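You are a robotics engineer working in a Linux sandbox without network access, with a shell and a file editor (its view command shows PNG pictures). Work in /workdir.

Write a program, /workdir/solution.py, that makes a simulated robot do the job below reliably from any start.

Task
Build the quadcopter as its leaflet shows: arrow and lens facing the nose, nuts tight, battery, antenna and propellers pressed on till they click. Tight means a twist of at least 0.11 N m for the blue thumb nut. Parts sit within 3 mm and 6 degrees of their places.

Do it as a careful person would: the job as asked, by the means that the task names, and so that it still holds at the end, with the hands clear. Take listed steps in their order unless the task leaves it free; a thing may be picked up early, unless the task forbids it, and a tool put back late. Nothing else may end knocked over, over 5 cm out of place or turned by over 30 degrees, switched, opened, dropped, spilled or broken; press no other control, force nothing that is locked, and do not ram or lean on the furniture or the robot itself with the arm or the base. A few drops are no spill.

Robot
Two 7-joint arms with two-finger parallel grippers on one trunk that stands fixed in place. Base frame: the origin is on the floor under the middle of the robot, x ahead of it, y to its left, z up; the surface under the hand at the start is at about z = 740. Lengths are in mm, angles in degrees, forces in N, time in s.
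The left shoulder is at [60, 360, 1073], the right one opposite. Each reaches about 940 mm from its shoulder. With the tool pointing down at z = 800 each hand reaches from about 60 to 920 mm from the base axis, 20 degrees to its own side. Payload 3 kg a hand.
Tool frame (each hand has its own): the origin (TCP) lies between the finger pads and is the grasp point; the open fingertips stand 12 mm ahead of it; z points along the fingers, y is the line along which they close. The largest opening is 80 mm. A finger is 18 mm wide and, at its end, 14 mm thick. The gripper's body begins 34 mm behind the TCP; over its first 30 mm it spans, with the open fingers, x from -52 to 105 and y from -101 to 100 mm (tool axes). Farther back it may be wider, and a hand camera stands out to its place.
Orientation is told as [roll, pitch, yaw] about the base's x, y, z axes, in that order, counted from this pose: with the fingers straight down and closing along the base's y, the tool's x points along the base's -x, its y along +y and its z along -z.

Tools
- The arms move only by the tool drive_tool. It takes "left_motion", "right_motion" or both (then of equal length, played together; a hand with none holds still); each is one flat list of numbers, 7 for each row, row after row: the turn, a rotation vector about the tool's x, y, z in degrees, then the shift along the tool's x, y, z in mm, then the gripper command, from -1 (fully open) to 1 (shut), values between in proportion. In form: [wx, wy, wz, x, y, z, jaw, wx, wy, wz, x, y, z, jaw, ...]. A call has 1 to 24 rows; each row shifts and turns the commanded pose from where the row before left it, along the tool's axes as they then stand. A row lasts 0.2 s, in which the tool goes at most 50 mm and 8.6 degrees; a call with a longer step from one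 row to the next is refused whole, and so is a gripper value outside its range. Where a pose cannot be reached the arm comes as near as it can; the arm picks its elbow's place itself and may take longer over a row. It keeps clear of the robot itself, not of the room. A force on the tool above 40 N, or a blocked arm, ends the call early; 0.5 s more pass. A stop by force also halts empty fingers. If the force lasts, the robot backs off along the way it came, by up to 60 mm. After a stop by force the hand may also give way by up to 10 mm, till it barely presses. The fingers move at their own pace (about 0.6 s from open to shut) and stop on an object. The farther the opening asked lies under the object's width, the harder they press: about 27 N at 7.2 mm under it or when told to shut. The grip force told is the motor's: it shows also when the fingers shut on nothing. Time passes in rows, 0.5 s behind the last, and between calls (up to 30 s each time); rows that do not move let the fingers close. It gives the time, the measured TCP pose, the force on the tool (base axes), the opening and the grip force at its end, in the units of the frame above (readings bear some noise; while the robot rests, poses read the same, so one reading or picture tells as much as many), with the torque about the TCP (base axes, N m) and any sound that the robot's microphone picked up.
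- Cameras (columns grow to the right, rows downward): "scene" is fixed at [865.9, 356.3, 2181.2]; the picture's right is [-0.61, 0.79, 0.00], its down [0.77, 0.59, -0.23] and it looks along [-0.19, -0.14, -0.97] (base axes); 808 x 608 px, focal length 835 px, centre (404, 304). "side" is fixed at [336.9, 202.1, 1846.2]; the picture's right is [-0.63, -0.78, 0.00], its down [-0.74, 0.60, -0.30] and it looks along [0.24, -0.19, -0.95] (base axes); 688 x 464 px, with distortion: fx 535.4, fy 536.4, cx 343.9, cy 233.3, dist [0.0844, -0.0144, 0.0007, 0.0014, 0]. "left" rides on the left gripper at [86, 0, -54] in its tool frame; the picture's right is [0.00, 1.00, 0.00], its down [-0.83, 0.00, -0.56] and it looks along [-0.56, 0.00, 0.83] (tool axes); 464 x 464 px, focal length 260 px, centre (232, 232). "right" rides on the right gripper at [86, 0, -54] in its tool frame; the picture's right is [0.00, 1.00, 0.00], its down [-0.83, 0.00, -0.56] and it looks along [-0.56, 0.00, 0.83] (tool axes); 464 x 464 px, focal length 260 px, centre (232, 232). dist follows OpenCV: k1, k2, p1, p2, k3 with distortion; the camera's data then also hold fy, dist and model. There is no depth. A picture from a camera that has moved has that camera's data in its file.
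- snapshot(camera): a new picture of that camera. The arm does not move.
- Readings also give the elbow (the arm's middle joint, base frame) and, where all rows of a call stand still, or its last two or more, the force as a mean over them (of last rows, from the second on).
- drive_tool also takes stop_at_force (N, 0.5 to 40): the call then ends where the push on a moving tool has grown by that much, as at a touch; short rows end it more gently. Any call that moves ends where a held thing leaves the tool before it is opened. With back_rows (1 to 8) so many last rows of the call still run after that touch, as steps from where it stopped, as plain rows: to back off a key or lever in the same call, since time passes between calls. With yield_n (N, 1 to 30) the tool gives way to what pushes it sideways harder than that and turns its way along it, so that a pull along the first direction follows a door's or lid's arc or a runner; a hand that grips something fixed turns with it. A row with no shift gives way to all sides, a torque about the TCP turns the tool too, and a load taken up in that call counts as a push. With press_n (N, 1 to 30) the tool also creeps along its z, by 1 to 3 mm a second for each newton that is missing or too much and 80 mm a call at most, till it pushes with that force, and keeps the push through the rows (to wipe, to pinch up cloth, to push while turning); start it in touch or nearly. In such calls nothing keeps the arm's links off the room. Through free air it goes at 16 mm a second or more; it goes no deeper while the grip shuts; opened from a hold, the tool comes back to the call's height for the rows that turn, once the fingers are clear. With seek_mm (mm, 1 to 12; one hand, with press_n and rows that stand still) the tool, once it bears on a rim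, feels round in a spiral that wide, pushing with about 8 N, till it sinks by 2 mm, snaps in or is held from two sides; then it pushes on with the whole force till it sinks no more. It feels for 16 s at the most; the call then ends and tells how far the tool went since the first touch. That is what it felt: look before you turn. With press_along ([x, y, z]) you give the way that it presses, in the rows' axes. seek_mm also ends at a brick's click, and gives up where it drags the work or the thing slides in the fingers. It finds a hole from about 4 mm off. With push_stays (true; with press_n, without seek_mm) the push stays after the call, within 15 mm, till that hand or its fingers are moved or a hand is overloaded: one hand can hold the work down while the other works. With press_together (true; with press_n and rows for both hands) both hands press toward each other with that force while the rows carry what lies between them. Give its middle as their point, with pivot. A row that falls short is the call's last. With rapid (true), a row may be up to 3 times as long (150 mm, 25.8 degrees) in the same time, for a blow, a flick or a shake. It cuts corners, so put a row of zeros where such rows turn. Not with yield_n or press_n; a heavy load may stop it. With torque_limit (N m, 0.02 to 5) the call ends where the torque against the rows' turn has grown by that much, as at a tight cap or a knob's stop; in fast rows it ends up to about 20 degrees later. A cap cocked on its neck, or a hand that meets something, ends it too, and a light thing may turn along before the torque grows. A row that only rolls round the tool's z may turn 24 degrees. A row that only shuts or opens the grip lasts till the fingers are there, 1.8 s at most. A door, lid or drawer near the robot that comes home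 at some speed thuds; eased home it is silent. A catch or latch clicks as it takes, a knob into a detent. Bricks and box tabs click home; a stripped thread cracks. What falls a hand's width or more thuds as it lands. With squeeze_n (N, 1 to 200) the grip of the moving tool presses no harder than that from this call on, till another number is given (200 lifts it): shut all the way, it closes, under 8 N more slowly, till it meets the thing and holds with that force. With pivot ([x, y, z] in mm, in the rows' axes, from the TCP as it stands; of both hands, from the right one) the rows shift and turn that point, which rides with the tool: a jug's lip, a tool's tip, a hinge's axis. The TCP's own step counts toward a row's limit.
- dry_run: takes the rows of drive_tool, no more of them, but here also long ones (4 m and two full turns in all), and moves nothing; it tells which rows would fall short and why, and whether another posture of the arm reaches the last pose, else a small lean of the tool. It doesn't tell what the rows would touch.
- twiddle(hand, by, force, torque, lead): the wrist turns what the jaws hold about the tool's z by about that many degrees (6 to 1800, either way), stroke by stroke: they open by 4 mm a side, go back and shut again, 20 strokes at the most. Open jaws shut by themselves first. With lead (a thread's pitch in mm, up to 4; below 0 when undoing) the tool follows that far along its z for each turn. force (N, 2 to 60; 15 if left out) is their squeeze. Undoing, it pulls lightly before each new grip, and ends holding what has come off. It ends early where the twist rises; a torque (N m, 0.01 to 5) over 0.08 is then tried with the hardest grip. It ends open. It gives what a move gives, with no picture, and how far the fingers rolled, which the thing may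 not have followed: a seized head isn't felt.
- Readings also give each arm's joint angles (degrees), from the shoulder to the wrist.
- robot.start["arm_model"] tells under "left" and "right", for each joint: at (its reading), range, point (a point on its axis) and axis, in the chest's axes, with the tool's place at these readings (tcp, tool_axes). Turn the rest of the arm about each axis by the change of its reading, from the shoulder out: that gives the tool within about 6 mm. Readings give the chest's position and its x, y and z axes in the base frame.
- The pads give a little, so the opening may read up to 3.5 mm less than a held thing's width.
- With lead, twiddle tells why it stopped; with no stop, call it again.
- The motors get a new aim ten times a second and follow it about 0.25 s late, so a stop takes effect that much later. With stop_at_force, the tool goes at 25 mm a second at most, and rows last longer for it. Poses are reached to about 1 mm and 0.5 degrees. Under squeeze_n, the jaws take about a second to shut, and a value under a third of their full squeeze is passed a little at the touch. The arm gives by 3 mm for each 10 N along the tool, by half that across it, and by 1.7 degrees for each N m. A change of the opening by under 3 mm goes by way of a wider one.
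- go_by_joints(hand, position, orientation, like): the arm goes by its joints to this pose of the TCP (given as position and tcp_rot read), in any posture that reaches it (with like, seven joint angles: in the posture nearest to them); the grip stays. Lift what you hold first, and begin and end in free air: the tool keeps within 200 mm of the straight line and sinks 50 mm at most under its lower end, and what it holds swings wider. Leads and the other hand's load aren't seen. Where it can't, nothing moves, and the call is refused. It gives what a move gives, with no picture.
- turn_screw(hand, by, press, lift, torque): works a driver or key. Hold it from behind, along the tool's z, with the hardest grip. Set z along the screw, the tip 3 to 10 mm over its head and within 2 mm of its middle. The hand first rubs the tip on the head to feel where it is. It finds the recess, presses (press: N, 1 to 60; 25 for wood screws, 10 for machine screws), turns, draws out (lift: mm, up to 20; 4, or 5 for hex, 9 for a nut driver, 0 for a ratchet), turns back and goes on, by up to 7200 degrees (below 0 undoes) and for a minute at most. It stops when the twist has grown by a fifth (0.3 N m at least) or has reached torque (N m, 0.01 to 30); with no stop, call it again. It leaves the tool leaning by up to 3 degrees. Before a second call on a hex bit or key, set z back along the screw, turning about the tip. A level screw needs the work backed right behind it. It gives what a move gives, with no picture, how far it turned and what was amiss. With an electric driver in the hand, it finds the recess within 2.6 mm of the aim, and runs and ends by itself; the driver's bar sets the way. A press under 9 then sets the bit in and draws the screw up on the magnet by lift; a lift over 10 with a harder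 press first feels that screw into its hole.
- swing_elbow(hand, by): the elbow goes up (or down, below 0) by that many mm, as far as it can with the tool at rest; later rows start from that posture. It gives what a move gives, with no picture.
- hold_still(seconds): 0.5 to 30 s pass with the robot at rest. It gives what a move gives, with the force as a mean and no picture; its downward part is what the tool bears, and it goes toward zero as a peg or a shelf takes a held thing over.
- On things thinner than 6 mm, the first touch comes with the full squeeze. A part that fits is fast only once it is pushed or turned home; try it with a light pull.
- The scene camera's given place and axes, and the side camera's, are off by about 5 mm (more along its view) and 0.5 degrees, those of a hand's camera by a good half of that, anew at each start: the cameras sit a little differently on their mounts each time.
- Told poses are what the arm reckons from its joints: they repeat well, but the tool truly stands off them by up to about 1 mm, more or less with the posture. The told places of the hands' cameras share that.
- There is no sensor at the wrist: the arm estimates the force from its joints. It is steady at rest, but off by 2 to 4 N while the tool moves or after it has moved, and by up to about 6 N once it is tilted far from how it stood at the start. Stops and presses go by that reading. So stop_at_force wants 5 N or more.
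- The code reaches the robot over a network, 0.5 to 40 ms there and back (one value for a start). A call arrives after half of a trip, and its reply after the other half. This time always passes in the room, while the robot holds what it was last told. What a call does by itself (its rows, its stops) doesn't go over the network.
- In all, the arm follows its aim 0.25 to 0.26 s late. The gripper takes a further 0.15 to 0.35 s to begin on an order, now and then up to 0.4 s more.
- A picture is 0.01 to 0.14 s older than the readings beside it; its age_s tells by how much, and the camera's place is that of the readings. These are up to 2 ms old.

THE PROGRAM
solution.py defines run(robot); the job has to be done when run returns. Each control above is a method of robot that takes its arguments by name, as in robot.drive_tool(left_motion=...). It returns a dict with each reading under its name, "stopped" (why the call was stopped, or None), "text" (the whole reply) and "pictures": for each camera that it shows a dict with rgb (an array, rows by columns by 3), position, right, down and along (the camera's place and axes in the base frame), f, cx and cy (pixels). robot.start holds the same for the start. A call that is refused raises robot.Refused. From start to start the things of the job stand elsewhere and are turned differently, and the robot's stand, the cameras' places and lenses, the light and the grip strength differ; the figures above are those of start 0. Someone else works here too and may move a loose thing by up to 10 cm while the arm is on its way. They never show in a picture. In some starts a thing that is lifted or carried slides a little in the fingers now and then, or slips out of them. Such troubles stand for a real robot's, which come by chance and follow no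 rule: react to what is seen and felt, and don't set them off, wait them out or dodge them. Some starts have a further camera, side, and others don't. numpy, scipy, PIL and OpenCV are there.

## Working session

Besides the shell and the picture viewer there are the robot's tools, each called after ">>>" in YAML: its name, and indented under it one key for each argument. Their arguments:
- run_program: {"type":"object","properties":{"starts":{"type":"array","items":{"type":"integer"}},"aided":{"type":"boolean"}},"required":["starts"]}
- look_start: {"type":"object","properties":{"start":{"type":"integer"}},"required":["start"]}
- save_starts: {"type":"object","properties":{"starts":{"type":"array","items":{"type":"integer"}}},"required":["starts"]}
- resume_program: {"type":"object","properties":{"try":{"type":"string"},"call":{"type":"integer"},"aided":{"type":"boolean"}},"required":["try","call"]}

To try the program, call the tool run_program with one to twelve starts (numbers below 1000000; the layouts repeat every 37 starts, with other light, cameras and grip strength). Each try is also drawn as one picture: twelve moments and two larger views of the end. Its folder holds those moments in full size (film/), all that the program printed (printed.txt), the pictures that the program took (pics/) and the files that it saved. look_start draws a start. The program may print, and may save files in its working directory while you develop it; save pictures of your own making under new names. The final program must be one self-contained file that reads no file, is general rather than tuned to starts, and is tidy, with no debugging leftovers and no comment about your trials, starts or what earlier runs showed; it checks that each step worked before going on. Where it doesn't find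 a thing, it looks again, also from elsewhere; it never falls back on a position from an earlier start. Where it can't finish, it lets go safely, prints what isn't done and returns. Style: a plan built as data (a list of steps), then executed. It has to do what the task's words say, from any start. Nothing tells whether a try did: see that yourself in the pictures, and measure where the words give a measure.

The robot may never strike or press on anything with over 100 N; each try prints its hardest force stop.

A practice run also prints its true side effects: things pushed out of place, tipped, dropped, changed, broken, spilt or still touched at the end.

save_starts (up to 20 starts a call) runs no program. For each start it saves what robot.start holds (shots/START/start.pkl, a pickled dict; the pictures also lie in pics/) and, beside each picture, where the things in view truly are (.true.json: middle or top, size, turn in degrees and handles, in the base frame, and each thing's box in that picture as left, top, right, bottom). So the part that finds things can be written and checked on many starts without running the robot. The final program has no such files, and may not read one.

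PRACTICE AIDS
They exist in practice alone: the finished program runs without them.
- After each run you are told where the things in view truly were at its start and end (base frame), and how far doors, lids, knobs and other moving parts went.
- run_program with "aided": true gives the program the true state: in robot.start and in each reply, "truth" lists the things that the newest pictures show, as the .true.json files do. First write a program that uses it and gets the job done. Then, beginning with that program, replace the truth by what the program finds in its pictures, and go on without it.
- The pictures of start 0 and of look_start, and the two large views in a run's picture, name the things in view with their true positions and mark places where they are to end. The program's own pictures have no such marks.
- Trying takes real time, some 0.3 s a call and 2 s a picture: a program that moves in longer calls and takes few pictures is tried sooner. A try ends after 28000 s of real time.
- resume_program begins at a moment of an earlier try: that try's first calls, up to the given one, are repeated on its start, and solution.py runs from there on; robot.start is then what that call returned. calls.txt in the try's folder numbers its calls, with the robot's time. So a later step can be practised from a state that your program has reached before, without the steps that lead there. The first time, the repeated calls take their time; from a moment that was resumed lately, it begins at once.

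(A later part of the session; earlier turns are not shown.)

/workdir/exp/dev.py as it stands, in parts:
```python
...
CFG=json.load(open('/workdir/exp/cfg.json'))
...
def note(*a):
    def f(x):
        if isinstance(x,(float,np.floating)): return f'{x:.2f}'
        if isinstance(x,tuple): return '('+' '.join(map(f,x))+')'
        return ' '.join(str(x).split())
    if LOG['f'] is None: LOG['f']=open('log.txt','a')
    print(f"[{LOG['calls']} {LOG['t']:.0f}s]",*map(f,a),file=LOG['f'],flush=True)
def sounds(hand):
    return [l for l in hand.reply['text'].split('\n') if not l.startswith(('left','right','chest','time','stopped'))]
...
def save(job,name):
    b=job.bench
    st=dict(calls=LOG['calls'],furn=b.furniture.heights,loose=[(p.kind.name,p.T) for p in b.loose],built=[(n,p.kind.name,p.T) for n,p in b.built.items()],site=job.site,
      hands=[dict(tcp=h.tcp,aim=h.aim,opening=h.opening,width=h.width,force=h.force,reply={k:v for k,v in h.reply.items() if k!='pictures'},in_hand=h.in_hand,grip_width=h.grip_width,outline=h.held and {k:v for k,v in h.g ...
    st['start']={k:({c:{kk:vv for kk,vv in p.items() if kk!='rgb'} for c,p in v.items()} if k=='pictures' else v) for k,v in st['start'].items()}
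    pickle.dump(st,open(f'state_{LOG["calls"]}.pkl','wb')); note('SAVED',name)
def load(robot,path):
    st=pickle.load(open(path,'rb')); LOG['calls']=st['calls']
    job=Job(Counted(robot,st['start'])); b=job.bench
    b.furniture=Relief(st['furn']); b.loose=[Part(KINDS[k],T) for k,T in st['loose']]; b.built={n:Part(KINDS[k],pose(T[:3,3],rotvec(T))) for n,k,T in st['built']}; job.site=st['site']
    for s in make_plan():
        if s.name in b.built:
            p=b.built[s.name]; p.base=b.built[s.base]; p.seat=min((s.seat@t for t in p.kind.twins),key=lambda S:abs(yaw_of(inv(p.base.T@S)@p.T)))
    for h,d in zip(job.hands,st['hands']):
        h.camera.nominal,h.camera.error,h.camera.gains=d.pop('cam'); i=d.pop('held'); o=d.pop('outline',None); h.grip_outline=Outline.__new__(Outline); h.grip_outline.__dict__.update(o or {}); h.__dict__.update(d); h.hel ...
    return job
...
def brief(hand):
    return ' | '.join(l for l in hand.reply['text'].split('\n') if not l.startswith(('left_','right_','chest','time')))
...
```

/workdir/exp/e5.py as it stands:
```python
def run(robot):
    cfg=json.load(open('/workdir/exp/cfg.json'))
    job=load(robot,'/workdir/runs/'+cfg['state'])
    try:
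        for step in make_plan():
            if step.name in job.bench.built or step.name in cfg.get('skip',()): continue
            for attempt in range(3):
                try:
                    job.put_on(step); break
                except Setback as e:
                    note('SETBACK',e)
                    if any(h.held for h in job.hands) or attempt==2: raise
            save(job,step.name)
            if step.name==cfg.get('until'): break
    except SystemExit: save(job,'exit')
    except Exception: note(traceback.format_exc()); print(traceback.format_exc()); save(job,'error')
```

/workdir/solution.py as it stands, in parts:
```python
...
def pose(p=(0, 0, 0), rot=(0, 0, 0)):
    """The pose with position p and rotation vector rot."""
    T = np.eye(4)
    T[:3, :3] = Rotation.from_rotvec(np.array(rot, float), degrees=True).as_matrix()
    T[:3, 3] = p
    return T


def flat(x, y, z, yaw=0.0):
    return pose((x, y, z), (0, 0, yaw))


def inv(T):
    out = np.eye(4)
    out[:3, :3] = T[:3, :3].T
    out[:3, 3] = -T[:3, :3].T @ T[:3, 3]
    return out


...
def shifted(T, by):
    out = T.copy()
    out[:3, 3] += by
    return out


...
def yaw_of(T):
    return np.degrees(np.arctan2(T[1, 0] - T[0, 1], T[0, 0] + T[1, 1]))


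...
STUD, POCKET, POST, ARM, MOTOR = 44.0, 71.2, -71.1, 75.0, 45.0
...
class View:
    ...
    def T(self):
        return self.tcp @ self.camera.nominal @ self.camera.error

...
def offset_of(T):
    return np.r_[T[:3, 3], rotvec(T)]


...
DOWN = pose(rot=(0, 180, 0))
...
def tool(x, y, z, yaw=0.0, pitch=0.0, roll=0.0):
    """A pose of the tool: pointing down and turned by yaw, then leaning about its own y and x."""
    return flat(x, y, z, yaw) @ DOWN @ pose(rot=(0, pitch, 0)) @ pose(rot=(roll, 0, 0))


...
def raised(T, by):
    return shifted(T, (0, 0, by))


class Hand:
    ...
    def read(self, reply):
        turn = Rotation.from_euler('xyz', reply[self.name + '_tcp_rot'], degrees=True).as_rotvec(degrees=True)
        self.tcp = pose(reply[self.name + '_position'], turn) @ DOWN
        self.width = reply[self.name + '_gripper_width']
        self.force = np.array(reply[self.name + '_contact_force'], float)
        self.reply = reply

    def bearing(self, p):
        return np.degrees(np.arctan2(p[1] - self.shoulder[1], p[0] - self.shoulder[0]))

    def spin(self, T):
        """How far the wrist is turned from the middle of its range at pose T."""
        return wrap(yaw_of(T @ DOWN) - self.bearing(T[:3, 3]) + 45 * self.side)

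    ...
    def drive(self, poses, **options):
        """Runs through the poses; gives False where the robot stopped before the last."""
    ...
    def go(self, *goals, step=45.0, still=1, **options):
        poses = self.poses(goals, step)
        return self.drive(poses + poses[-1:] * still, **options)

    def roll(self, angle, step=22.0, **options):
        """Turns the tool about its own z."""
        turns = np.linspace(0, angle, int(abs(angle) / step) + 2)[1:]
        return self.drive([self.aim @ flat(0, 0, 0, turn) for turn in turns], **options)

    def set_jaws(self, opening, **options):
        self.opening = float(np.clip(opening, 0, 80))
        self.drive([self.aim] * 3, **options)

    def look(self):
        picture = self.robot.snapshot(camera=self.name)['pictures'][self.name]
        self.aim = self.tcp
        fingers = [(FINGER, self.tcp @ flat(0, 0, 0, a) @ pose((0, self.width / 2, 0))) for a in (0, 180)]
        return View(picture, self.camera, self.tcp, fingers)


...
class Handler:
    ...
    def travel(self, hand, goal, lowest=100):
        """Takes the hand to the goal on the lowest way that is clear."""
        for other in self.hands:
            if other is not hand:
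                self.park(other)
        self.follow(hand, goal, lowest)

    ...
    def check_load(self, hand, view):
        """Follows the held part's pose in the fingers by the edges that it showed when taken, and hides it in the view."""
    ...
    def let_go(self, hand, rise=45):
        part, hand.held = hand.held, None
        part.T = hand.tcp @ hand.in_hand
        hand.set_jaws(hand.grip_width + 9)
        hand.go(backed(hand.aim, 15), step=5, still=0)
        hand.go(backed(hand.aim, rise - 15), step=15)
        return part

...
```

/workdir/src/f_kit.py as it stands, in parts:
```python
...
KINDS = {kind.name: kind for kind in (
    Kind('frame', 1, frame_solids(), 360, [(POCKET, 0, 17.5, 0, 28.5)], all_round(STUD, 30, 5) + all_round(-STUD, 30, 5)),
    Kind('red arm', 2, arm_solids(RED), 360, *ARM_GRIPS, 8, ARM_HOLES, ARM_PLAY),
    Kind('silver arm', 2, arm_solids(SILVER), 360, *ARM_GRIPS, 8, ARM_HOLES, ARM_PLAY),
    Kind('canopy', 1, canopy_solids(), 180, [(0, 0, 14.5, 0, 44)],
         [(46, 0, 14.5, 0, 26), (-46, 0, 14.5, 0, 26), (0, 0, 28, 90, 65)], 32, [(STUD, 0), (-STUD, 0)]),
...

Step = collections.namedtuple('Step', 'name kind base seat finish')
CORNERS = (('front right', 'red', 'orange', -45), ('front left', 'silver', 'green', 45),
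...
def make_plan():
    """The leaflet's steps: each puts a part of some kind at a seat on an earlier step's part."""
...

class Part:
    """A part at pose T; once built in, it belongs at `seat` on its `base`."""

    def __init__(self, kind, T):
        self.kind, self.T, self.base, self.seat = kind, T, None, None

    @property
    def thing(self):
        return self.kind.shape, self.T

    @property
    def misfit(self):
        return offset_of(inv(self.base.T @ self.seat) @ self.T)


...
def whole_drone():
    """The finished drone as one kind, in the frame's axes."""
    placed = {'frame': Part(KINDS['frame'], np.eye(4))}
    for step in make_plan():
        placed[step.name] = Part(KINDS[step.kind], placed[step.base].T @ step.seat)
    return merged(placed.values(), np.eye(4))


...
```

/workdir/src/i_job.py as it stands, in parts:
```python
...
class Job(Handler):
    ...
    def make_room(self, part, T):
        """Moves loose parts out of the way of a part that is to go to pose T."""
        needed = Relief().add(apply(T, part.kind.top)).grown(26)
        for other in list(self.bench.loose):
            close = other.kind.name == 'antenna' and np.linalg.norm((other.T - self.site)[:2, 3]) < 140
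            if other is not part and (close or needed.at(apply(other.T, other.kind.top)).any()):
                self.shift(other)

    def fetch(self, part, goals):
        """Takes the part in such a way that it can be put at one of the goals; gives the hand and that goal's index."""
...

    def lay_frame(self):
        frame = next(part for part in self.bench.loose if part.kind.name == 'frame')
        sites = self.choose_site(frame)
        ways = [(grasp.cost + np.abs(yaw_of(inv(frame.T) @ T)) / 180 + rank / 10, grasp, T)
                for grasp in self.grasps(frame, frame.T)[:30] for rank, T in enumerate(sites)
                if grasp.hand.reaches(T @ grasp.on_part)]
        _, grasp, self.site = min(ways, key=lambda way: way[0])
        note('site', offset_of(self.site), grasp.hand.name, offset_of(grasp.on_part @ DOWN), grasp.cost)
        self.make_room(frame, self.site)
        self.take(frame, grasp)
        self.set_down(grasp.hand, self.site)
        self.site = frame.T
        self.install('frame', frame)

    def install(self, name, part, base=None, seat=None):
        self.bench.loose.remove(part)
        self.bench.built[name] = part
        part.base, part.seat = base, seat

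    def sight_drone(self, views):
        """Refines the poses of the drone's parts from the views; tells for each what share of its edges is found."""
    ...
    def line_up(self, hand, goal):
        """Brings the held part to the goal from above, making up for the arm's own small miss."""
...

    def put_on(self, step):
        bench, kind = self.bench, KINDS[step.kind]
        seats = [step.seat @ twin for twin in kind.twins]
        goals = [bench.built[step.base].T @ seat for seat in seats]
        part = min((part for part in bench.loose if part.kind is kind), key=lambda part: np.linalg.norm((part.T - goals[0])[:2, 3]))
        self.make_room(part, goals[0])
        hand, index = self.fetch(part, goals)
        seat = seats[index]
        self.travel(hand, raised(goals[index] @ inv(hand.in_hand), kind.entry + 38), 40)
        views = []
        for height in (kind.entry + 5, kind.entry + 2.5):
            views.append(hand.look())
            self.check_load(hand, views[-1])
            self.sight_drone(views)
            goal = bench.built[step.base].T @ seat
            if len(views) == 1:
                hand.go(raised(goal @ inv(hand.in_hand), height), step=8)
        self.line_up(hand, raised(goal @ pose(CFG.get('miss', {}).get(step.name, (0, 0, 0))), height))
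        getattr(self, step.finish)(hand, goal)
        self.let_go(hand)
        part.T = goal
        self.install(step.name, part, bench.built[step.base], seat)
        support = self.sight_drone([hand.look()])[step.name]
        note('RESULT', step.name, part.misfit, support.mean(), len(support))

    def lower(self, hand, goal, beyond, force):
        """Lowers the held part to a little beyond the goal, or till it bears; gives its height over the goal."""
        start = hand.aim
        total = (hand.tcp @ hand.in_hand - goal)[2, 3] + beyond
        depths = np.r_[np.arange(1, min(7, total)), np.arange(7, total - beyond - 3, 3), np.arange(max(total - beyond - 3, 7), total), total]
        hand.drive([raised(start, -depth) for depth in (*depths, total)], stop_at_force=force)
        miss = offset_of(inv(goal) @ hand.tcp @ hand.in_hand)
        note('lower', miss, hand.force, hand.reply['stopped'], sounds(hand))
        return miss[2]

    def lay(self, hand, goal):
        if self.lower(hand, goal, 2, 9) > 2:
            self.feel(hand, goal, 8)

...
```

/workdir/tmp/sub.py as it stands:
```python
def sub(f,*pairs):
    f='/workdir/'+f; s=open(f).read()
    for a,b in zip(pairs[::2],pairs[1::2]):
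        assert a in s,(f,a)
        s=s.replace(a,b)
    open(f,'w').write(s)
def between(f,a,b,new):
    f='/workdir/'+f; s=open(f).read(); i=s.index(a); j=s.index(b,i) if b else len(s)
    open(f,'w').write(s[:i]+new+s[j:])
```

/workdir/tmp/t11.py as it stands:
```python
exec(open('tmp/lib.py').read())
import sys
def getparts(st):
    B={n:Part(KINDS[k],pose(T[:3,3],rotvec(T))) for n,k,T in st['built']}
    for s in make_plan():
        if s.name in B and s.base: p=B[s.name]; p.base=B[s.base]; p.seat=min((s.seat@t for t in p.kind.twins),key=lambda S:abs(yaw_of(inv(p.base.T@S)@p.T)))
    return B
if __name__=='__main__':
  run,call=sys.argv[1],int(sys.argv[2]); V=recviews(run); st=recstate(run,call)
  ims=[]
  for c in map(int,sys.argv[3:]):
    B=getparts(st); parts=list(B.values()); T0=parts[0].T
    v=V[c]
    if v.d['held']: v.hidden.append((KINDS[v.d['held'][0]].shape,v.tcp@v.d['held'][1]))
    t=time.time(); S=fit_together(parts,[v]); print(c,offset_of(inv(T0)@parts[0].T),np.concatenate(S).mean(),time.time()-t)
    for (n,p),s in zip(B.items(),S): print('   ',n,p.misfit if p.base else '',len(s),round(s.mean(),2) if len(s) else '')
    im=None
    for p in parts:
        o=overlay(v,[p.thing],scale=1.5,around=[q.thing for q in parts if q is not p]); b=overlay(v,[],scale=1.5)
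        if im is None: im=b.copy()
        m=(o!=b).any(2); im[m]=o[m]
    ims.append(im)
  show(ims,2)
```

View /workdir/tmp/sheet.png

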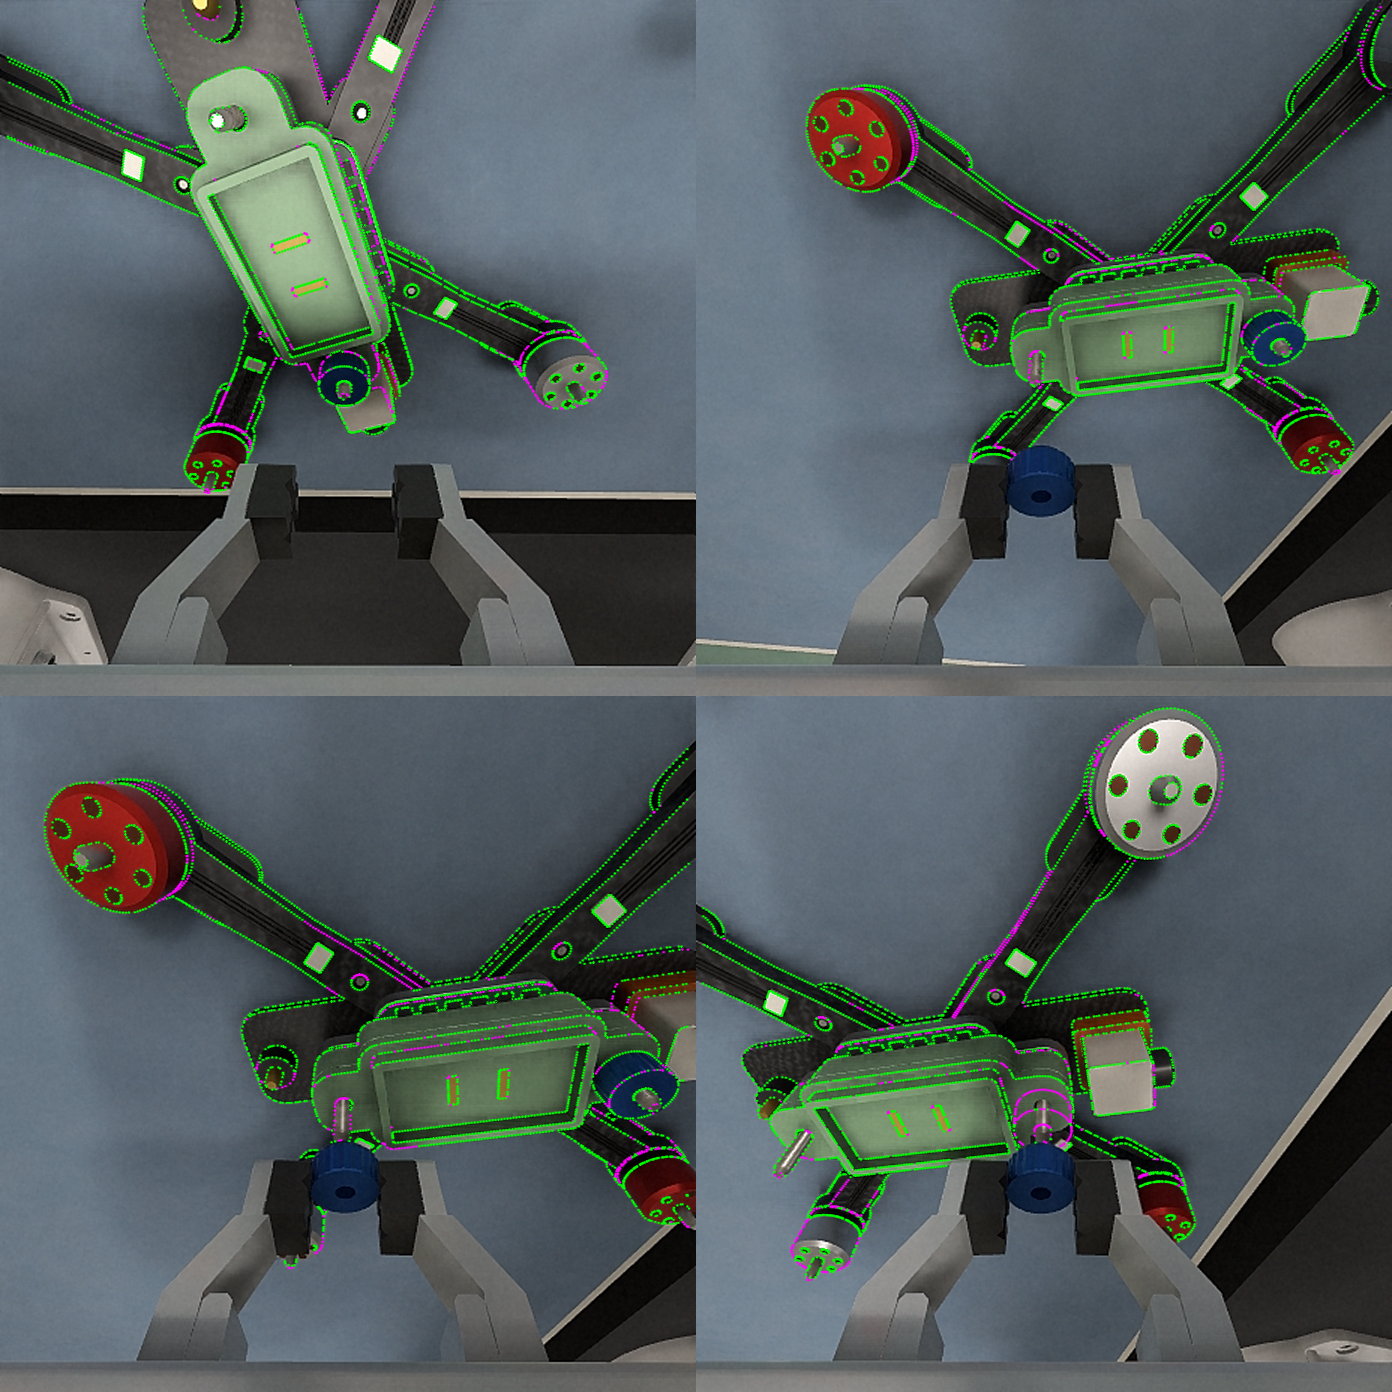

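```bash
cd /workdir
cat > tmp/ed.py <<'E'
exec(open('tmp/sub.py').read())
between('src/f_kit.py',"Step = collections","class Part",'''Step = collections.namedtuple('Step', 'action name kind base seat', defaults=(None,) * 3)
CORNERS = (('front right', 'red', 'orange', -45), ('front left', 'silver', 'green', 45),
           ('rear left', 'red', 'orange', 135), ('rear right', 'silver', 'green', -135))
PLAN = [  # the leaflet's steps: what to do, with which part and of what kind, and its seat on an earlier part
    Step('lay_out', 'frame', 'frame'),
    *[Step('lay', f'{corner} arm', f'{motor} arm', 'frame', flat(0, 0, 0, yaw) @ flat(ARM, 0, 0)) for corner, motor, _, yaw in CORNERS],
    Step('lay', 'power board', 'power board', 'frame', flat(0, 0, 12)),
    Step('lay', 'flight controller', 'flight controller', 'power board', flat(0, 0, 8)),
    Step('lay', 'camera', 'camera', 'frame', flat(POCKET, 0, 3.7)),
    Step('lay', 'canopy', 'canopy', 'frame', flat(0, 0, 20)),
    Step('screw', 'front nut', 'nut', 'frame', flat(STUD, 0, 34.9)),
    Step('screw', 'rear nut', 'nut', 'frame', flat(-STUD, 0, 34.9)),
    *[Step('tighten', f'{end} nut') for end in ('rear', 'front', 'rear')],
    Step('click', 'battery', 'battery', 'canopy', flat(0, 0, 14.9)),
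    Step('click', 'antenna', 'antenna', 'frame', flat(POST, 0, 11.8)),
    *[Step('click', f'{corner} propeller', f'{blade} propeller', f'{corner} arm', flat(MOTOR, 0, 32, 90)) for corner, _, blade, _ in CORNERS]]


''')
sub('src/f_kit.py','''    for step in make_plan():
        placed[step.name] = Part(''','''    for step in PLAN:
        if step.base:
            placed[step.name] = Part(''')
sub('src/i_job.py','def lay_frame(self):','def lay_out(self, step):')
between('src/i_job.py',"    def put_on(self, step):","    def lower(",'''    def bring(self, step):
        """Fetches the step's part and holds it just over its seat; gives the hand and the seat."""
        bench, kind = self.bench, KINDS[step.kind]
        base, seats = bench.built[step.base], [step.seat @ twin for twin in kind.twins]
        goals = [base.T @ seat for seat in seats]
        part = min((part for part in bench.loose if part.kind is kind), key=lambda part: np.linalg.norm((part.T - goals[0])[:2, 3]))
        self.make_room(part, goals[0])
        hand, index = self.fetch(part, goals)
        seat = seats[index]
        self.travel(hand, raised(goals[index] @ inv(hand.in_hand), kind.entry + 38), 40)
        views = []
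        for height in (kind.entry + 5, kind.entry + 2.5):
            views.append(hand.look())
            self.check_load(hand, views[-1])
            self.sight_drone(views)
            if len(views) == 1:
                hand.go(raised(base.T @ seat @ inv(hand.in_hand), height), step=8)
        self.line_up(hand, raised(base.T @ seat @ pose(CFG.get('miss', {}).get(step.name, (0, 0, 0))), height))
        return hand, seat

    def leave(self, hand, step, seat):
        """Lets go of the part at its seat, and checks that it sits there."""
        part, base = self.let_go(hand), self.bench.built[step.base]
        part.T = base.T @ seat
        self.install(step.name, part, base, seat)
        support = self.sight_drone([hand.look()])[step.name]
        note('RESULT', step.name, part.misfit, support.mean(), len(support))

''')
between('src/i_job.py',"    def lay(self, hand, goal):",None,'''    def lay(self, step):
        hand, seat = self.bring(step)
        goal = self.bench.built[step.base].T @ seat
        if self.lower(hand, goal, 2, 9) > 2:
            self.feel(hand, goal, 8)
        self.leave(hand, step, seat)

    def feel(self, hand, goal, force):
        hand.drive([hand.aim] * 3, press_n=force, seek_mm=2.5)
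        note('seek', offset_of(inv(goal) @ hand.tcp @ hand.in_hand), hand.force, brief(hand))
        hand.aim = hand.tcp

    def click(self, step):
        hand, seat = self.bring(step)
        goal = self.bench.built[step.base].T @ seat
        if self.lower(hand, goal, 2, 9) > 5:
            self.feel(hand, goal, 8)
        clicked = 'click' in hand.reply['text']
        for _ in range(5):
            if not clicked:
                hand.go(raised(hand.aim, -1.2), step=1)
                note('press', offset_of(inv(goal) @ hand.tcp @ hand.in_hand), hand.force, hand.reply['stopped'], sounds(hand))
                clicked = 'click' in hand.reply['text']
        self.leave(hand, step, seat)
        if not clicked:
            self.press(hand, self.bench.built[step.name])

    def press(self, hand, part):
        hand.set_jaws(0)
        top = part.T @ flat(0, 0, part.kind.shape.high[2] + 12, yaw_of(inv(part.T) @ hand.aim @ DOWN)) @ DOWN
        hand.go(raised(top, 25))
        hand.go(raised(top, 2), step=5)
        for _ in range(14):
            hand.go(raised(hand.aim, -1.0), step=1)
            note('tip press', offset_of(inv(top) @ hand.tcp), hand.force, hand.reply['stopped'], sounds(hand))
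            if 'click' in hand.reply['text'] or hand.reply['stopped']:
                break
        hand.go(raised(top, 40), step=10)
        hand.set_jaws(30)
        self.sight_drone([hand.look()])
        note('PRESSED', part.misfit)

    def screw(self, step):
        hand, seat = self.bring(step)
        goal = self.bench.built[step.base].T @ seat
        self.lower(hand, goal, 2, 6)
        hand.aim = hand.tcp
        left = 2160
        while True:
            stroke = min(left, hand.spin(hand.aim) + 140)
            hand.roll(stroke)
            left -= stroke
            if left < 1:
                break
            hand.set_jaws(27)
            hand.roll(hand.spin(hand.aim) - 140)
            hand.go(hand.aim @ pose((0, 0, stroke / 450)), still=0)
            hand.set_jaws(0)
            note('stroke', left, offset_of(inv(goal) @ hand.tcp @ DOWN), hand.force, hand.width)
        self.leave(hand, step, seat)

    def tighten(self, step):
        nut = self.bench.built[step.name]
        hand = min(self.hands, key=lambda hand: np.linalg.norm((hand.tcp - nut.T)[:2, 3]))
        for _ in range(CFG.get('strokes', 3)):
            yaw = hand.bearing(nut.T[:3, 3]) - 45 * hand.side + 130
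            hand.opening = 27
            self.travel(hand, tool(*nut.T[:2, 3], nut.T[2, 3] + 55, yaw), 60)
            self.sight_drone([hand.look()])
            note('nut', nut.misfit, self.bench.built['canopy'].misfit)
            grip = tool(*nut.T[:2, 3], nut.T[2, 3] + 20, yaw)
            hand.go(raised(grip, 8), step=12, still=0)
            hand.go(grip, step=3)
            hand.go(shifted(grip, (grip - hand.tcp)[:3, 3]))
            hand.set_jaws(0)
            note('grip', offset_of(inv(nut.T) @ hand.tcp @ DOWN), hand.force, hand.width)
            hand.go(raised(hand.aim, -1.7))
            note('loaded', offset_of(inv(nut.T) @ hand.tcp @ DOWN), hand.force, hand.reply[hand.name + '_wrist_torque'])
            for _ in range(4):
                done = hand.roll(60, step=8, torque_limit=0.22)
                note('turn', offset_of(inv(nut.T) @ hand.tcp @ DOWN), hand.force, hand.reply[hand.name + '_wrist_torque'], hand.reply['stopped'], sounds(hand))
            hand.set_jaws(27)
            hand.go(raised(hand.aim, 35), step=12)
        self.sight_drone([hand.look()])
        note('nut', nut.misfit, self.bench.built['canopy'].misfit)
''')
sub('exp/dev.py','for s in make_plan():\n        if s.name in b.built:','for s in PLAN:\n        if s.base and s.name in b.built:')
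sub('tmp/t11.py','make_plan()','PLAN')
open('exp/e5.py','w').write('''def run(robot):
    cfg=json.load(open('/workdir/exp/cfg.json'))
    job=load(robot,'/workdir/runs/'+cfg['state'])
    try:
        for step in PLAN[cfg['first']:cfg.get('last',99)+1]:
            for attempt in range(3):
                try:
                    note('STEP',PLAN.index(step) if step.base else '',step.action,step.name); getattr(job,step.action)(step); break
                except Setback as e:
                    note('SETBACK',e)
                    if any(h.held for h in job.hands) or attempt==2: raise
            save(job,step.name)
    except SystemExit: save(job,'exit')
    except Exception: note(traceback.format_exc()); print(traceback.format_exc()); save(job,'error')
''')
E
python tmp/ed.py; echo '{"state":"023_start0/state_330.pkl","first":10,"strokes":1}' > exp/cfg.json; python build.py exp/dev.py exp/e5.py && python -c "
import solution as s
for i,p in enumerate(s.PLAN): print(i,p.action,p.name)"
```

```text
built 11 files
0 lay_out frame
1 lay front right arm
2 lay front left arm
3 lay rear left arm
4 lay rear right arm
5 lay power board
6 lay flight controller
7 lay camera
8 lay canopy
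9 screw front nut
10 screw rear nut
11 tighten rear nut
12 tighten front nut
13 tighten rear nut
14 click battery
15 click antenna
16 click front right propeller
17 click front left propeller
18 click rear left propeller
19 click rear right propeller
```

>>> resume_program:
  try: "023_start0"
  call: 330
  aided: true

```text
start 0: the program ran to its end; ended at 807 s after 200 calls; force stops 0; side effects: none; picture: runs/024_start0/film.png
truly, at the start (base frame, mm): carbon frame middle [550.0, 80.0, 766.0], turned -85.0 degrees; red motor arm middle [882.0, 426.0, 760.0], turned -61.0 degrees; silver motor arm middle [611.0, 459.0, 760.0], turned -99.0 degrees; red motor arm middle [519.0, 437.0, 760.0], turned -63.0 degrees; silver motor arm middle [664.0, 279.0, 760.0], turned -180.0 degrees; green power board middle [562.0, 209.0, 748.0], turned 96.0 degrees; blue flight controller middle [753.0, 209.0, 744.0], turned -144.0 degrees; white camera middle [782.0, -195.0, 754.0], turned -84.0 degrees; green canopy middle [767.0, 361.0, 750.0], turned 92.0 degrees; orange propeller middle [561.0, -33.0, 745.0], turned 114.0 degrees; green propeller middle [681.0, -193.0, 745.0], turned 96.0 degrees; orange propeller middle [405.0, -227.0, 745.0], turned -2.0 degrees; green propeller middle [511.0, -305.0, 745.0], turned -115.0 degrees; blue thumb nut middle [817.0, -276.0, 746.0], turned 93.0 degrees; blue thumb nut middle [571.0, -169.0, 746.0], turned -147.0 degrees; yellow banded battery middle [668.0, -71.0, 753.0], turned 40.0 degrees
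truly, at the end (base frame, mm): carbon frame middle [388.0, 80.0, 766.0], turned -75.0 degrees; red motor arm middle [454.0, 43.0, 760.0], turned -30.0 degrees; silver motor arm middle [427.0, 145.0, 760.0], turned 61.0 degrees; red motor arm middle [326.0, 117.0, 760.0], turned 151.0 degrees; silver motor arm middle [354.0, 16.0, 760.0], turned -119.0 degrees; green power board middle [390.0, 81.0, 760.0], turned -75.0 degrees; blue flight controller middle [389.0, 81.0, 764.0], turned -75.0 degrees; white camera middle [318.0, 61.0, 758.0], turned -75.0 degrees; green canopy middle [390.0, 81.0, 770.0], turned -75.0 degrees; orange propeller middle [561.0, -33.0, 745.0], turned 114.0 degrees; green propeller middle [681.0, -193.0, 745.0], turned 96.0 degrees; orange propeller middle [405.0, -227.0, 745.0], turned -2.0 degrees; green propeller middle [511.0, -305.0, 745.0], turned -115.0 degrees; blue thumb nut middle [433.0, 92.0, 781.0], turned 33.0 degrees; blue thumb nut middle [348.0, 69.0, 781.0], turned 178.0 degrees; yellow banded battery middle [390.0, 81.0, 788.0], turned -75.0 degrees
Traceback (most recent call last):
  File "solution.py", line 1607, in run
    note('STEP',PLAN.index(step) if step.base else '',step.action,step.name); getattr(job,step.action)(step); break
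                                                                              ~~~~~~~~~~~~~~~~~~~~~~~~^^^^^^
  File "solution.py", line 1476, in click
    hand, seat = self.bring(step)
                 ~~~~~~~~~~^^^^^^
  File "solution.py", line 1430, in bring
    part = min((part for part in bench.loose if part.kind is kind), key=lambda part: np.linalg.norm((part.T - goals[0])[:2, 3]))
ValueError: min() iterable argument is empty
```

```bash
cd /workdir && grep -v ' stroke \| line \| load ' runs/024_start0/log.txt | cut -c1-260; python - <<'E'
import pickle
st=pickle.load(open('/workdir/runs/023_start0/state_330.pkl','rb')); print([(k,T[:2,3].round()) for k,T in st['loose']])
E
```

```text
[330 0s] STEP 10 screw rear nut
[330 0s] fetch nut [ 817.44 -274.52] (2.80 1.71 right)
[332 516s] sight nut [-0.5 -1.36 -0.02 0. -0. 0. ] 0.98 0.98
[334 518s] sight nut [ 0.04 -0.02 -0.36 0. -0. -0. ] 0.94 0.90
[336 521s] down [-0.71 -0.43 -0.88 0.1 0.01 0.29] [-1.6 0.4 0.3] None
[337 523s] shut 17.80 18.30 [-1.8 0.5 0. ]
[338 523s] held [ 0.52 0.95 0.11 0.15 -0.01 -0. ] 0.65 [-0.16 -0.28 19.27 -0.23 0.04 59.71]
[341 528s] drone [-0.45 0.34 -0.08 -0.16 -0.03 -0.51] 0.82 [ 0.83 0.74 0.91 0.78 0.82 0.67 -1. 0.92 0.86 0.84]
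[343 530s] drone [ 0.05 0.03 -0.09 -0.08 0.01 -0.03] 0.82 [ 0.81 0.75 0.92 0.78 0.8 0.72 -1. 0.9 0.84 0.82]
[346 536s] lower [ 0.29 0.22 3.99 -0.23 0.01 -0.09] [-0.3 1.1 0.6] stopped in row 12 (right hand): the force on the tool changed by as much as was asked; the commanded pose now lies on the row's line, as far along as the tool got []
[391 620s] drone [ 0.43 -0.19 0.1 0.16 -0.03 -0.17] 0.73 [ 0.7 0.76 0.79 0.77 0.71 0.71 -1. -1. 0.67 -1. 0.6 ]
[391 620s] RESULT rear nut [ 0.06 0.06 -0.03 -0.01 0.04 0. ] 0.60 116
[391 620s] SAVED rear nut
[391 620s] STEP  tighten rear nut
[393 623s] drone [-0.44 -0.17 -0.38 0.1 0.11 -0.08] 0.79 [ 0.77 0.81 0.73 0.85 0.77 0.75 -1. -1. 0.75 -1. 0.93]
[393 623s] nut [ 0. -0.03 0.02 0.03 0.02 -0. ] [ 0.02 0.13 0.03 -0. 0. -0.23]
[397 628s] grip [ -0.12 -0.08 19.97 0.17 0.58 -173.12] [-3.4 2.4 -1.3] 17.80
[398 628s] loaded [ -0.12 -0.08 19.87 0.17 0.58 -173.12] [-3.5 1.2 1.4] [-0.21, -0.36, 0.08]
[399 632s] turn [ 0.02 -0.07 19.77 0.24 -0.49 127.27] [-2.5 1.9 3.8] [-0.46, -0.18, 0.24] None []
[400 634s] turn [-0.01 -0.43 18.97 0.29 -0.42 67.28] [-1.2 0.7 -1.8] [-0.18, -0.03, 0.32] None []
[401 636s] turn [-0.31 -0.31 18.77 0.18 -0.12 7.28] [-1.3 -1.6 0.8] [0.0, -0.16, 0.35] None []
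[402 639s] turn [ 0.15 -0.7 18.87 0.22 0.29 -53.12] [ 1.3 -1.2 0.4] [-0.23, 0.07, 0.13] None []
[405 641s] drone [-0.17 -0.52 0.13 -0.12 0.04 -0.59] 0.80 [ 0.82 0.71 0.73 0.74 0.8 0.72 -1. 0.75 0.91 0.87 0.8 ]
[405 641s] nut [-0.02 -0.03 0.02 0.03 0.02 -0. ] [ 0.28 0.1 -0.1 -0.15 0.01 0.06]
[405 641s] SAVED rear nut
[405 641s] STEP  tighten front nut
[408 649s] drone [-0.21 0.3 0.23 0.05 -0.01 0.03] 0.85 [ 0.86 0.86 0.7 0.96 0.72 0.73 -1. 0.96 0.9 0.89 0.92]
[408 649s] nut [-0.01 0.02 -0.05 -0.04 0.02 0. ] [ 0.17 0.07 -0.09 -0.13 -0.06 0.05]
[412 654s] grip [ 0.32 -0.36 20.65 0.14 0.04 -126.66] [-2.4 -0.3 -0.2] 17.80
[413 655s] loaded [ 0.32 -0.26 20.65 0.14 0.04 -126.66] [-3. -2.2 5.2] [0.05, -0.1, 0.12]
[414 658s] turn [ 0.22 -0.26 19.65 0.22 -0.39 173.44] [-2.9 1. 4.1] [-0.22, -0.27, 0.21] None []
[415 661s] turn [ 0.33 -0.96 18.85 0.09 -0.02 113.34] [-0.6 0.1 -0.9] [-0.07, 0.02, 0.27] None []
[416 663s] turn [-0.18 -0.67 18.75 0.17 -0.16 53.34] [-1.2 0.9 -0.3] [-0.24, -0.01, 0.13] None []
[417 666s] turn [ 0.02 -0.37 18.95 0.06 0.26 -6.86] [-2.4 0. -0.6] [-0.08, -0.32, 0.1] None []
[420 668s] drone [-0.29 0.38 -0.5 -0.02 -0.05 -0.5 ] 0.76 [ 0.81 0.8 0.74 0.77 0.78 0.56 -1. 0.86 0.75 0.65 -1. ]
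[420 668s] nut [-0. -0.05 -0.13 0.02 0.03 0. ] [ 0.38 0.07 -0.07 -0.03 0.12 -0.15]
[420 668s] SAVED front nut
[420 668s] STEP  tighten rear nut
[423 676s] drone [ 0.43 0.62 0.24 0.07 -0.05 -0.01] 0.80 [ 0.74 0.84 0.75 0.87 0.78 0.66 -1. -1. 0.77 -1. 0.93]
[423 676s] nut [ 0.01 -0.06 -0.02 0.05 0.02 -0. ] [-0.03 -0.08 -0. 0. -0.03 -0.25]
[427 681s] grip [ 0.23 -0.42 19.76 -0.04 0.31 -172.05] [-1.4 1.3 0.4] 17.80
[428 682s] loaded [ 0.23 -0.42 19.76 -0.04 0.31 -172.05] [-2.5 -0.6 5.5] [-0.19, -0.02, 0.1]
[429 685s] turn [ 0.48 -0.75 18.76 0.36 -0.35 143.25] [-1.7 1.4 1.2] [-0.27, -0.33, 0.17] stopped in row 8 (right hand): the torque grew by the amount asked; the commanded pose is now the measured one []
[430 688s] turn [-0.14 -0.89 18.66 0.32 -0.49 83.35] [-2.2 0.9 -0.2] [-0.53, -0.21, 0.03] None []
[431 689s] turn [ 0.54 -0.67 18.66 0.14 0.04 71.85] [-0.8 -1.6 0.6] [0.05, -0.28, 0.02] stopped in row 3 (right hand): the torque grew by the amount asked; the commanded pose is now the measured one []
[432 690s] turn [ 0.53 -0.53 18.76 0.4 0.01 52.85] [-1.9 1.9 1.1] [-0.26, -0.27, 0.03] stopped in row 4 (right hand): the torque grew by the amount asked; the commanded pose is now the measured one []
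[435 693s] drone [-0.78 0.85 0.01 -0.16 0.01 1.39] 0.73 [ 0.86 0.77 0.29 0.81 0.79 0.76 -1. 0.99 0.82 0.76 0.76]
[435 693s] nut [ 0.02 -0.03 -0. 0.06 -0. -0. ] [ 0.19 0.24 -0.08 -0.18 0.01 -0.14]
[435 693s] SAVED rear nut
[435 693s] STEP 14 click battery
[435 693s] fetch battery [667.43 -69.77] (1.59 0.40 right)
[437 696s] sight battery [-0.68 0.86 0.12 -0.01 -0.06 0.19] 0.91 0.91
[439 697s] sight battery [ 0.01 -0.15 0.45 -0.01 0.06 -0.1 ] 0.89 0.89
[441 701s] down [-0.27 -0.08 0.47 -0.11 -0. 0.28] [-1.2 1.6 -1.3] None
[442 702s] shut 30.00 30 [-1.5 1.9 0. ]
[443 702s] held [ 0.35 0.17 0.02 0.33 -0.25 0.08] 0.84 [ 0. -0.07 19.21 -0.51 0.24 -0.36]
[446 707s] drone [ 0.07 -0.31 0.16 0.05 0.05 0.09] 0.79 [ 0.73 0.85 0.77 0.8 0.78 0.47 -1. 0.84 0.79 0.85 -1. ]
[448 709s] drone [-0.1 0.2 0.06 0.13 -0. 0.09] 0.74 [ 0.71 0.74 0.69 0.77 0.78 0.61 -1. 0.69 0.77 0.78 -1. ]
[453 719s] lower [ 0.18 0.14 0.4 0.31 -0.1 -0.26] [1. 0.1 6.4] None ['heard: snap']
[454 720s] press [ 0.12 0.27 0.4 0.31 -0.1 -0.26] [ 0.4 -0.9 8.8] None []
[455 721s] press [ 0.12 0.27 0.4 0.31 -0.1 -0.26] [-0.1 -1.8 11.2] None []
[456 722s] press [ 0.16 0.37 0.4 0.31 -0.1 -0.26] [-0.5 -2.5 13.5] None []
[457 723s] press [ 0.19 0.46 0.4 0.31 -0.1 -0.16] [-1.1 -3.2 15.9] None []
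[458 724s] press [ 0.32 0.52 0.4 0.31 -0.1 -0.16] [-1.7 -4. 18.3] None []
[462 729s] drone [ 0.45 -0.73 -0.16 -0.14 0.02 -0.1 ] 0.81 [ 0.76 0.84 0.78 0.82 0.81 0.62 -1. 0.87 0.83 0.86 1. 0.84]
[462 729s] RESULT battery [ 0.43 0. 0.25 0.02 -0.04 0.07] 0.84 334
[466 735s] tip press [ 0.18 -0.21 -0.97 0.28 0.37 -0. ] [-1.2 0.3 -0.2] None []
[467 736s] tip press [ 0.18 -0.21 -0.97 0.28 0.37 -0. ] [-1.3 -0.3 1.6] None []
[468 736s] tip press [ 0.14 -0.12 -0.87 0.18 0.37 0. ] [-1.8 -1.2 4.3] None []
[469 737s] tip press [ 0.14 -0.12 -0.87 0.18 0.37 0. ] [-2.1 -2.1 7. ] None []
[470 738s] tip press [ 0.11 -0.02 -0.87 0.18 0.37 0. ] [-2.7 -2.8 9.4] None []
[471 739s] tip press [ 0.02 -0.06 -0.87 0.18 0.37 0. ] [-3.3 -3.7 12.1] None []
[472 740s] tip press [-0.02 0.04 -0.87 0.18 0.37 0. ] [-4. -4.4 14.4] None []
[473 741s] tip press [-0.14 0.1 -0.87 0.18 0.37 0. ] [-4.3 -4.9 16.8] None []
[474 742s] tip press [-0.18 0.19 -0.77 0.18 0.37 0. ] [-5.1 -5.8 19.3] None []
[475 743s] tip press [-0.4 0.22 -0.86 0.18 0.37 0. ] [-5.6 -6.7 21.8] None []
[476 744s] tip press [-0.43 0.31 -0.86 0.18 0.27 0.1 ] [-4.1 -5.7 23.5] None []
[477 745s] tip press [-0.56 0.38 -0.86 0.18 0.27 0.1 ] [-4.5 -6.3 25.9] None []
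[478 746s] tip press [-0.56 0.38 -0.86 0.18 0.27 0.1 ] [-5. -7.3 28.2] None []
[479 746s] tip press [-0.69 0.44 -0.86 0.08 0.27 0. ] [-6.9 -6.3 30.4] None []
[482 750s] drone [-0.66 -0.24 0.01 0.07 0.02 -0.05] 0.81 [ 0.69 0.82 0.76 0.81 0.81 0.6 -1. 0.92 0.85 0.86 1. 0.84]
[482 750s] PRESSED [ 0.49 -0.03 0.19 -0.02 -0.02 -0.09]
[482 750s] SAVED battery
[482 750s] STEP 15 click antenna
[482 750s] fetch antenna [430.82 -74.57] (2.17 0.01 right)
[484 753s] sight antenna [ 0.56 -0.54 0.01 -0.02 0.01 -0. ] 0.90 0.91
[486 754s] sight antenna [ 0.09 -0.35 0.26 -0.08 -0.02 -0. ] 0.89 0.89
[488 758s] down [ 0.11 0.71 -0.03 -0.19 0.1 -0.2 ] [-2. 1.8 -0.3] None
[489 759s] shut 11.10 11.80 [-1.7 2. 0.8]
[490 759s] held [ 0.1 -0.88 0.01 -0.43 0. -0. ] 0.66 [ -0.04 0.33 25.22 0.04 -0.16 100.1 ]
[493 762s] drone [ 0.25 0.43 0.22 -0.1 -0.1 0. ] 0.75 [ 0.91 0.6 1. 0.79 0.72 0.76 -1. -1. 0.53 0.75 0.83 0.79]
[495 764s] drone [-0.08 -0.08 -0.16 -0.03 0.02 0.02] 0.72 [ 0.87 0.59 1. 0.77 0.69 0.73 -1. -1. 0.52 0.76 0.88 0.72]
[501 776s] lower [-0. -0.45 0.47 -0.15 0.06 -0.21] [-3.6 -1.1 6.9] None ['heard: snap']
[502 777s] press [-0.09 -0.4 0.37 -0.15 0.06 -0.21] [-4.5 -1.9 9. ] None []
[503 778s] press [-0.14 -0.22 0.37 -0.05 0.07 -0.2 ] [-5.1 -2.6 11.6] None []
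[504 779s] press [-0.17 -0.09 0.37 -0.05 0.07 -0.2 ] [-5.9 -3.5 14.2] None []
[505 780s] press [-0.26 0.08 0.27 0.03 0.19 -0.2 ] [-7.1 -4.8 18. ] None []
[506 781s] press [-0.43 0.45 -0.03 0.13 0.21 -0.2 ] [-7.1 -4.8 18.8] None []
[510 786s] drone [-0.38 -0.23 0.06 0.04 -0.04 0.1 ] 0.76 [ 0.89 0.66 -1. 0.78 0.69 0.76 -1. -1. 0.56 0.74 0.87 0.82 0.9 ]
[510 786s] RESULT antenna [ 0.03 -0.01 0.19 -0.5 -0.15 -0. ] 0.90 155
[514 791s] tip press [-0.21 -0.17 -1.69 -0.07 0.36 -0.4 ] [-0.6 2.1 -1.7] None []
[515 792s] tip press [-0.52 -0.29 -0.8 -0.07 0.36 -0.4 ] [-1.2 2.4 -2.2] None []
[516 793s] tip press [-0.67 -0.27 0.1 -0.07 0.36 -0.4 ] [-1. 2.7 -2.7] None []
[517 794s] tip press [-0.5 0.13 1.6 -0.07 0.36 -0.4 ] [-1.3 2.9 -3.1] None []
[518 795s] tip press [-0.52 -0.01 2.3 -0.07 0.36 -0.4 ] [-0.8 2.6 -3.3] None []
[519 796s] tip press [-0.76 -0.2 2.9 -0.07 0.36 -0.4 ] [-0.9 1.9 -3. ] None []
[520 797s] tip press [-0.38 0.12 4.3 -0.17 0.36 -0.5 ] [-1. 2.4 -2.8] None []
[521 798s] tip press [-0.34 -0.1 5.21 -0.07 0.36 -0.4 ] [-0.9 2.1 -2.5] None []
[522 799s] tip press [-0.78 -0.2 5.8 -0.07 0.36 -0.4 ] [-0.9 3. -2.8] None []
[523 800s] tip press [-0.23 -0.25 7.21 -0.07 0.26 -0.4 ] [-1.5 1.2 -0.6] None []
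[524 800s] tip press [-0.23 -0.25 7.21 -0.07 0.26 -0.4 ] [-1.5 1.3 0.1] None []
[525 801s] tip press [-0.3 -0.18 7.21 -0.07 0.26 -0.4 ] [-2.5 1.1 2.8] None []
[526 802s] tip press [-0.37 -0.24 7.2 -0.07 0.26 -0.4 ] [-3.1 0.3 4.8] None []
[527 803s] tip press [-0.3 -0.18 7.21 -0.07 0.16 -0.4 ] [-1. 1.4 6.4] None []
[530 806s] drone [-0.37 0.01 -0.5 -0.11 0.03 0.36] 0.13 [ 0.1 0.03 0.24 0.12 0.08 0.06 -1. -1. 0.18 0.17 0.26 0.19 0.2 ]
[530 806s] SETBACK the drone is not where it was
[530 806s] STEP 15 click antenna
[530 806s] SAVED error
[('battery', array([667., -70.])), ('orange propeller', array([561., -32.])), ('orange propeller', array([ 405., -226.])), ('green propeller', array([ 681., -192.])), ('green propeller', array([ 512., -305.])), ('antenna', array([431., -75.])), ('nut', array([ 817., -275.]))]
```

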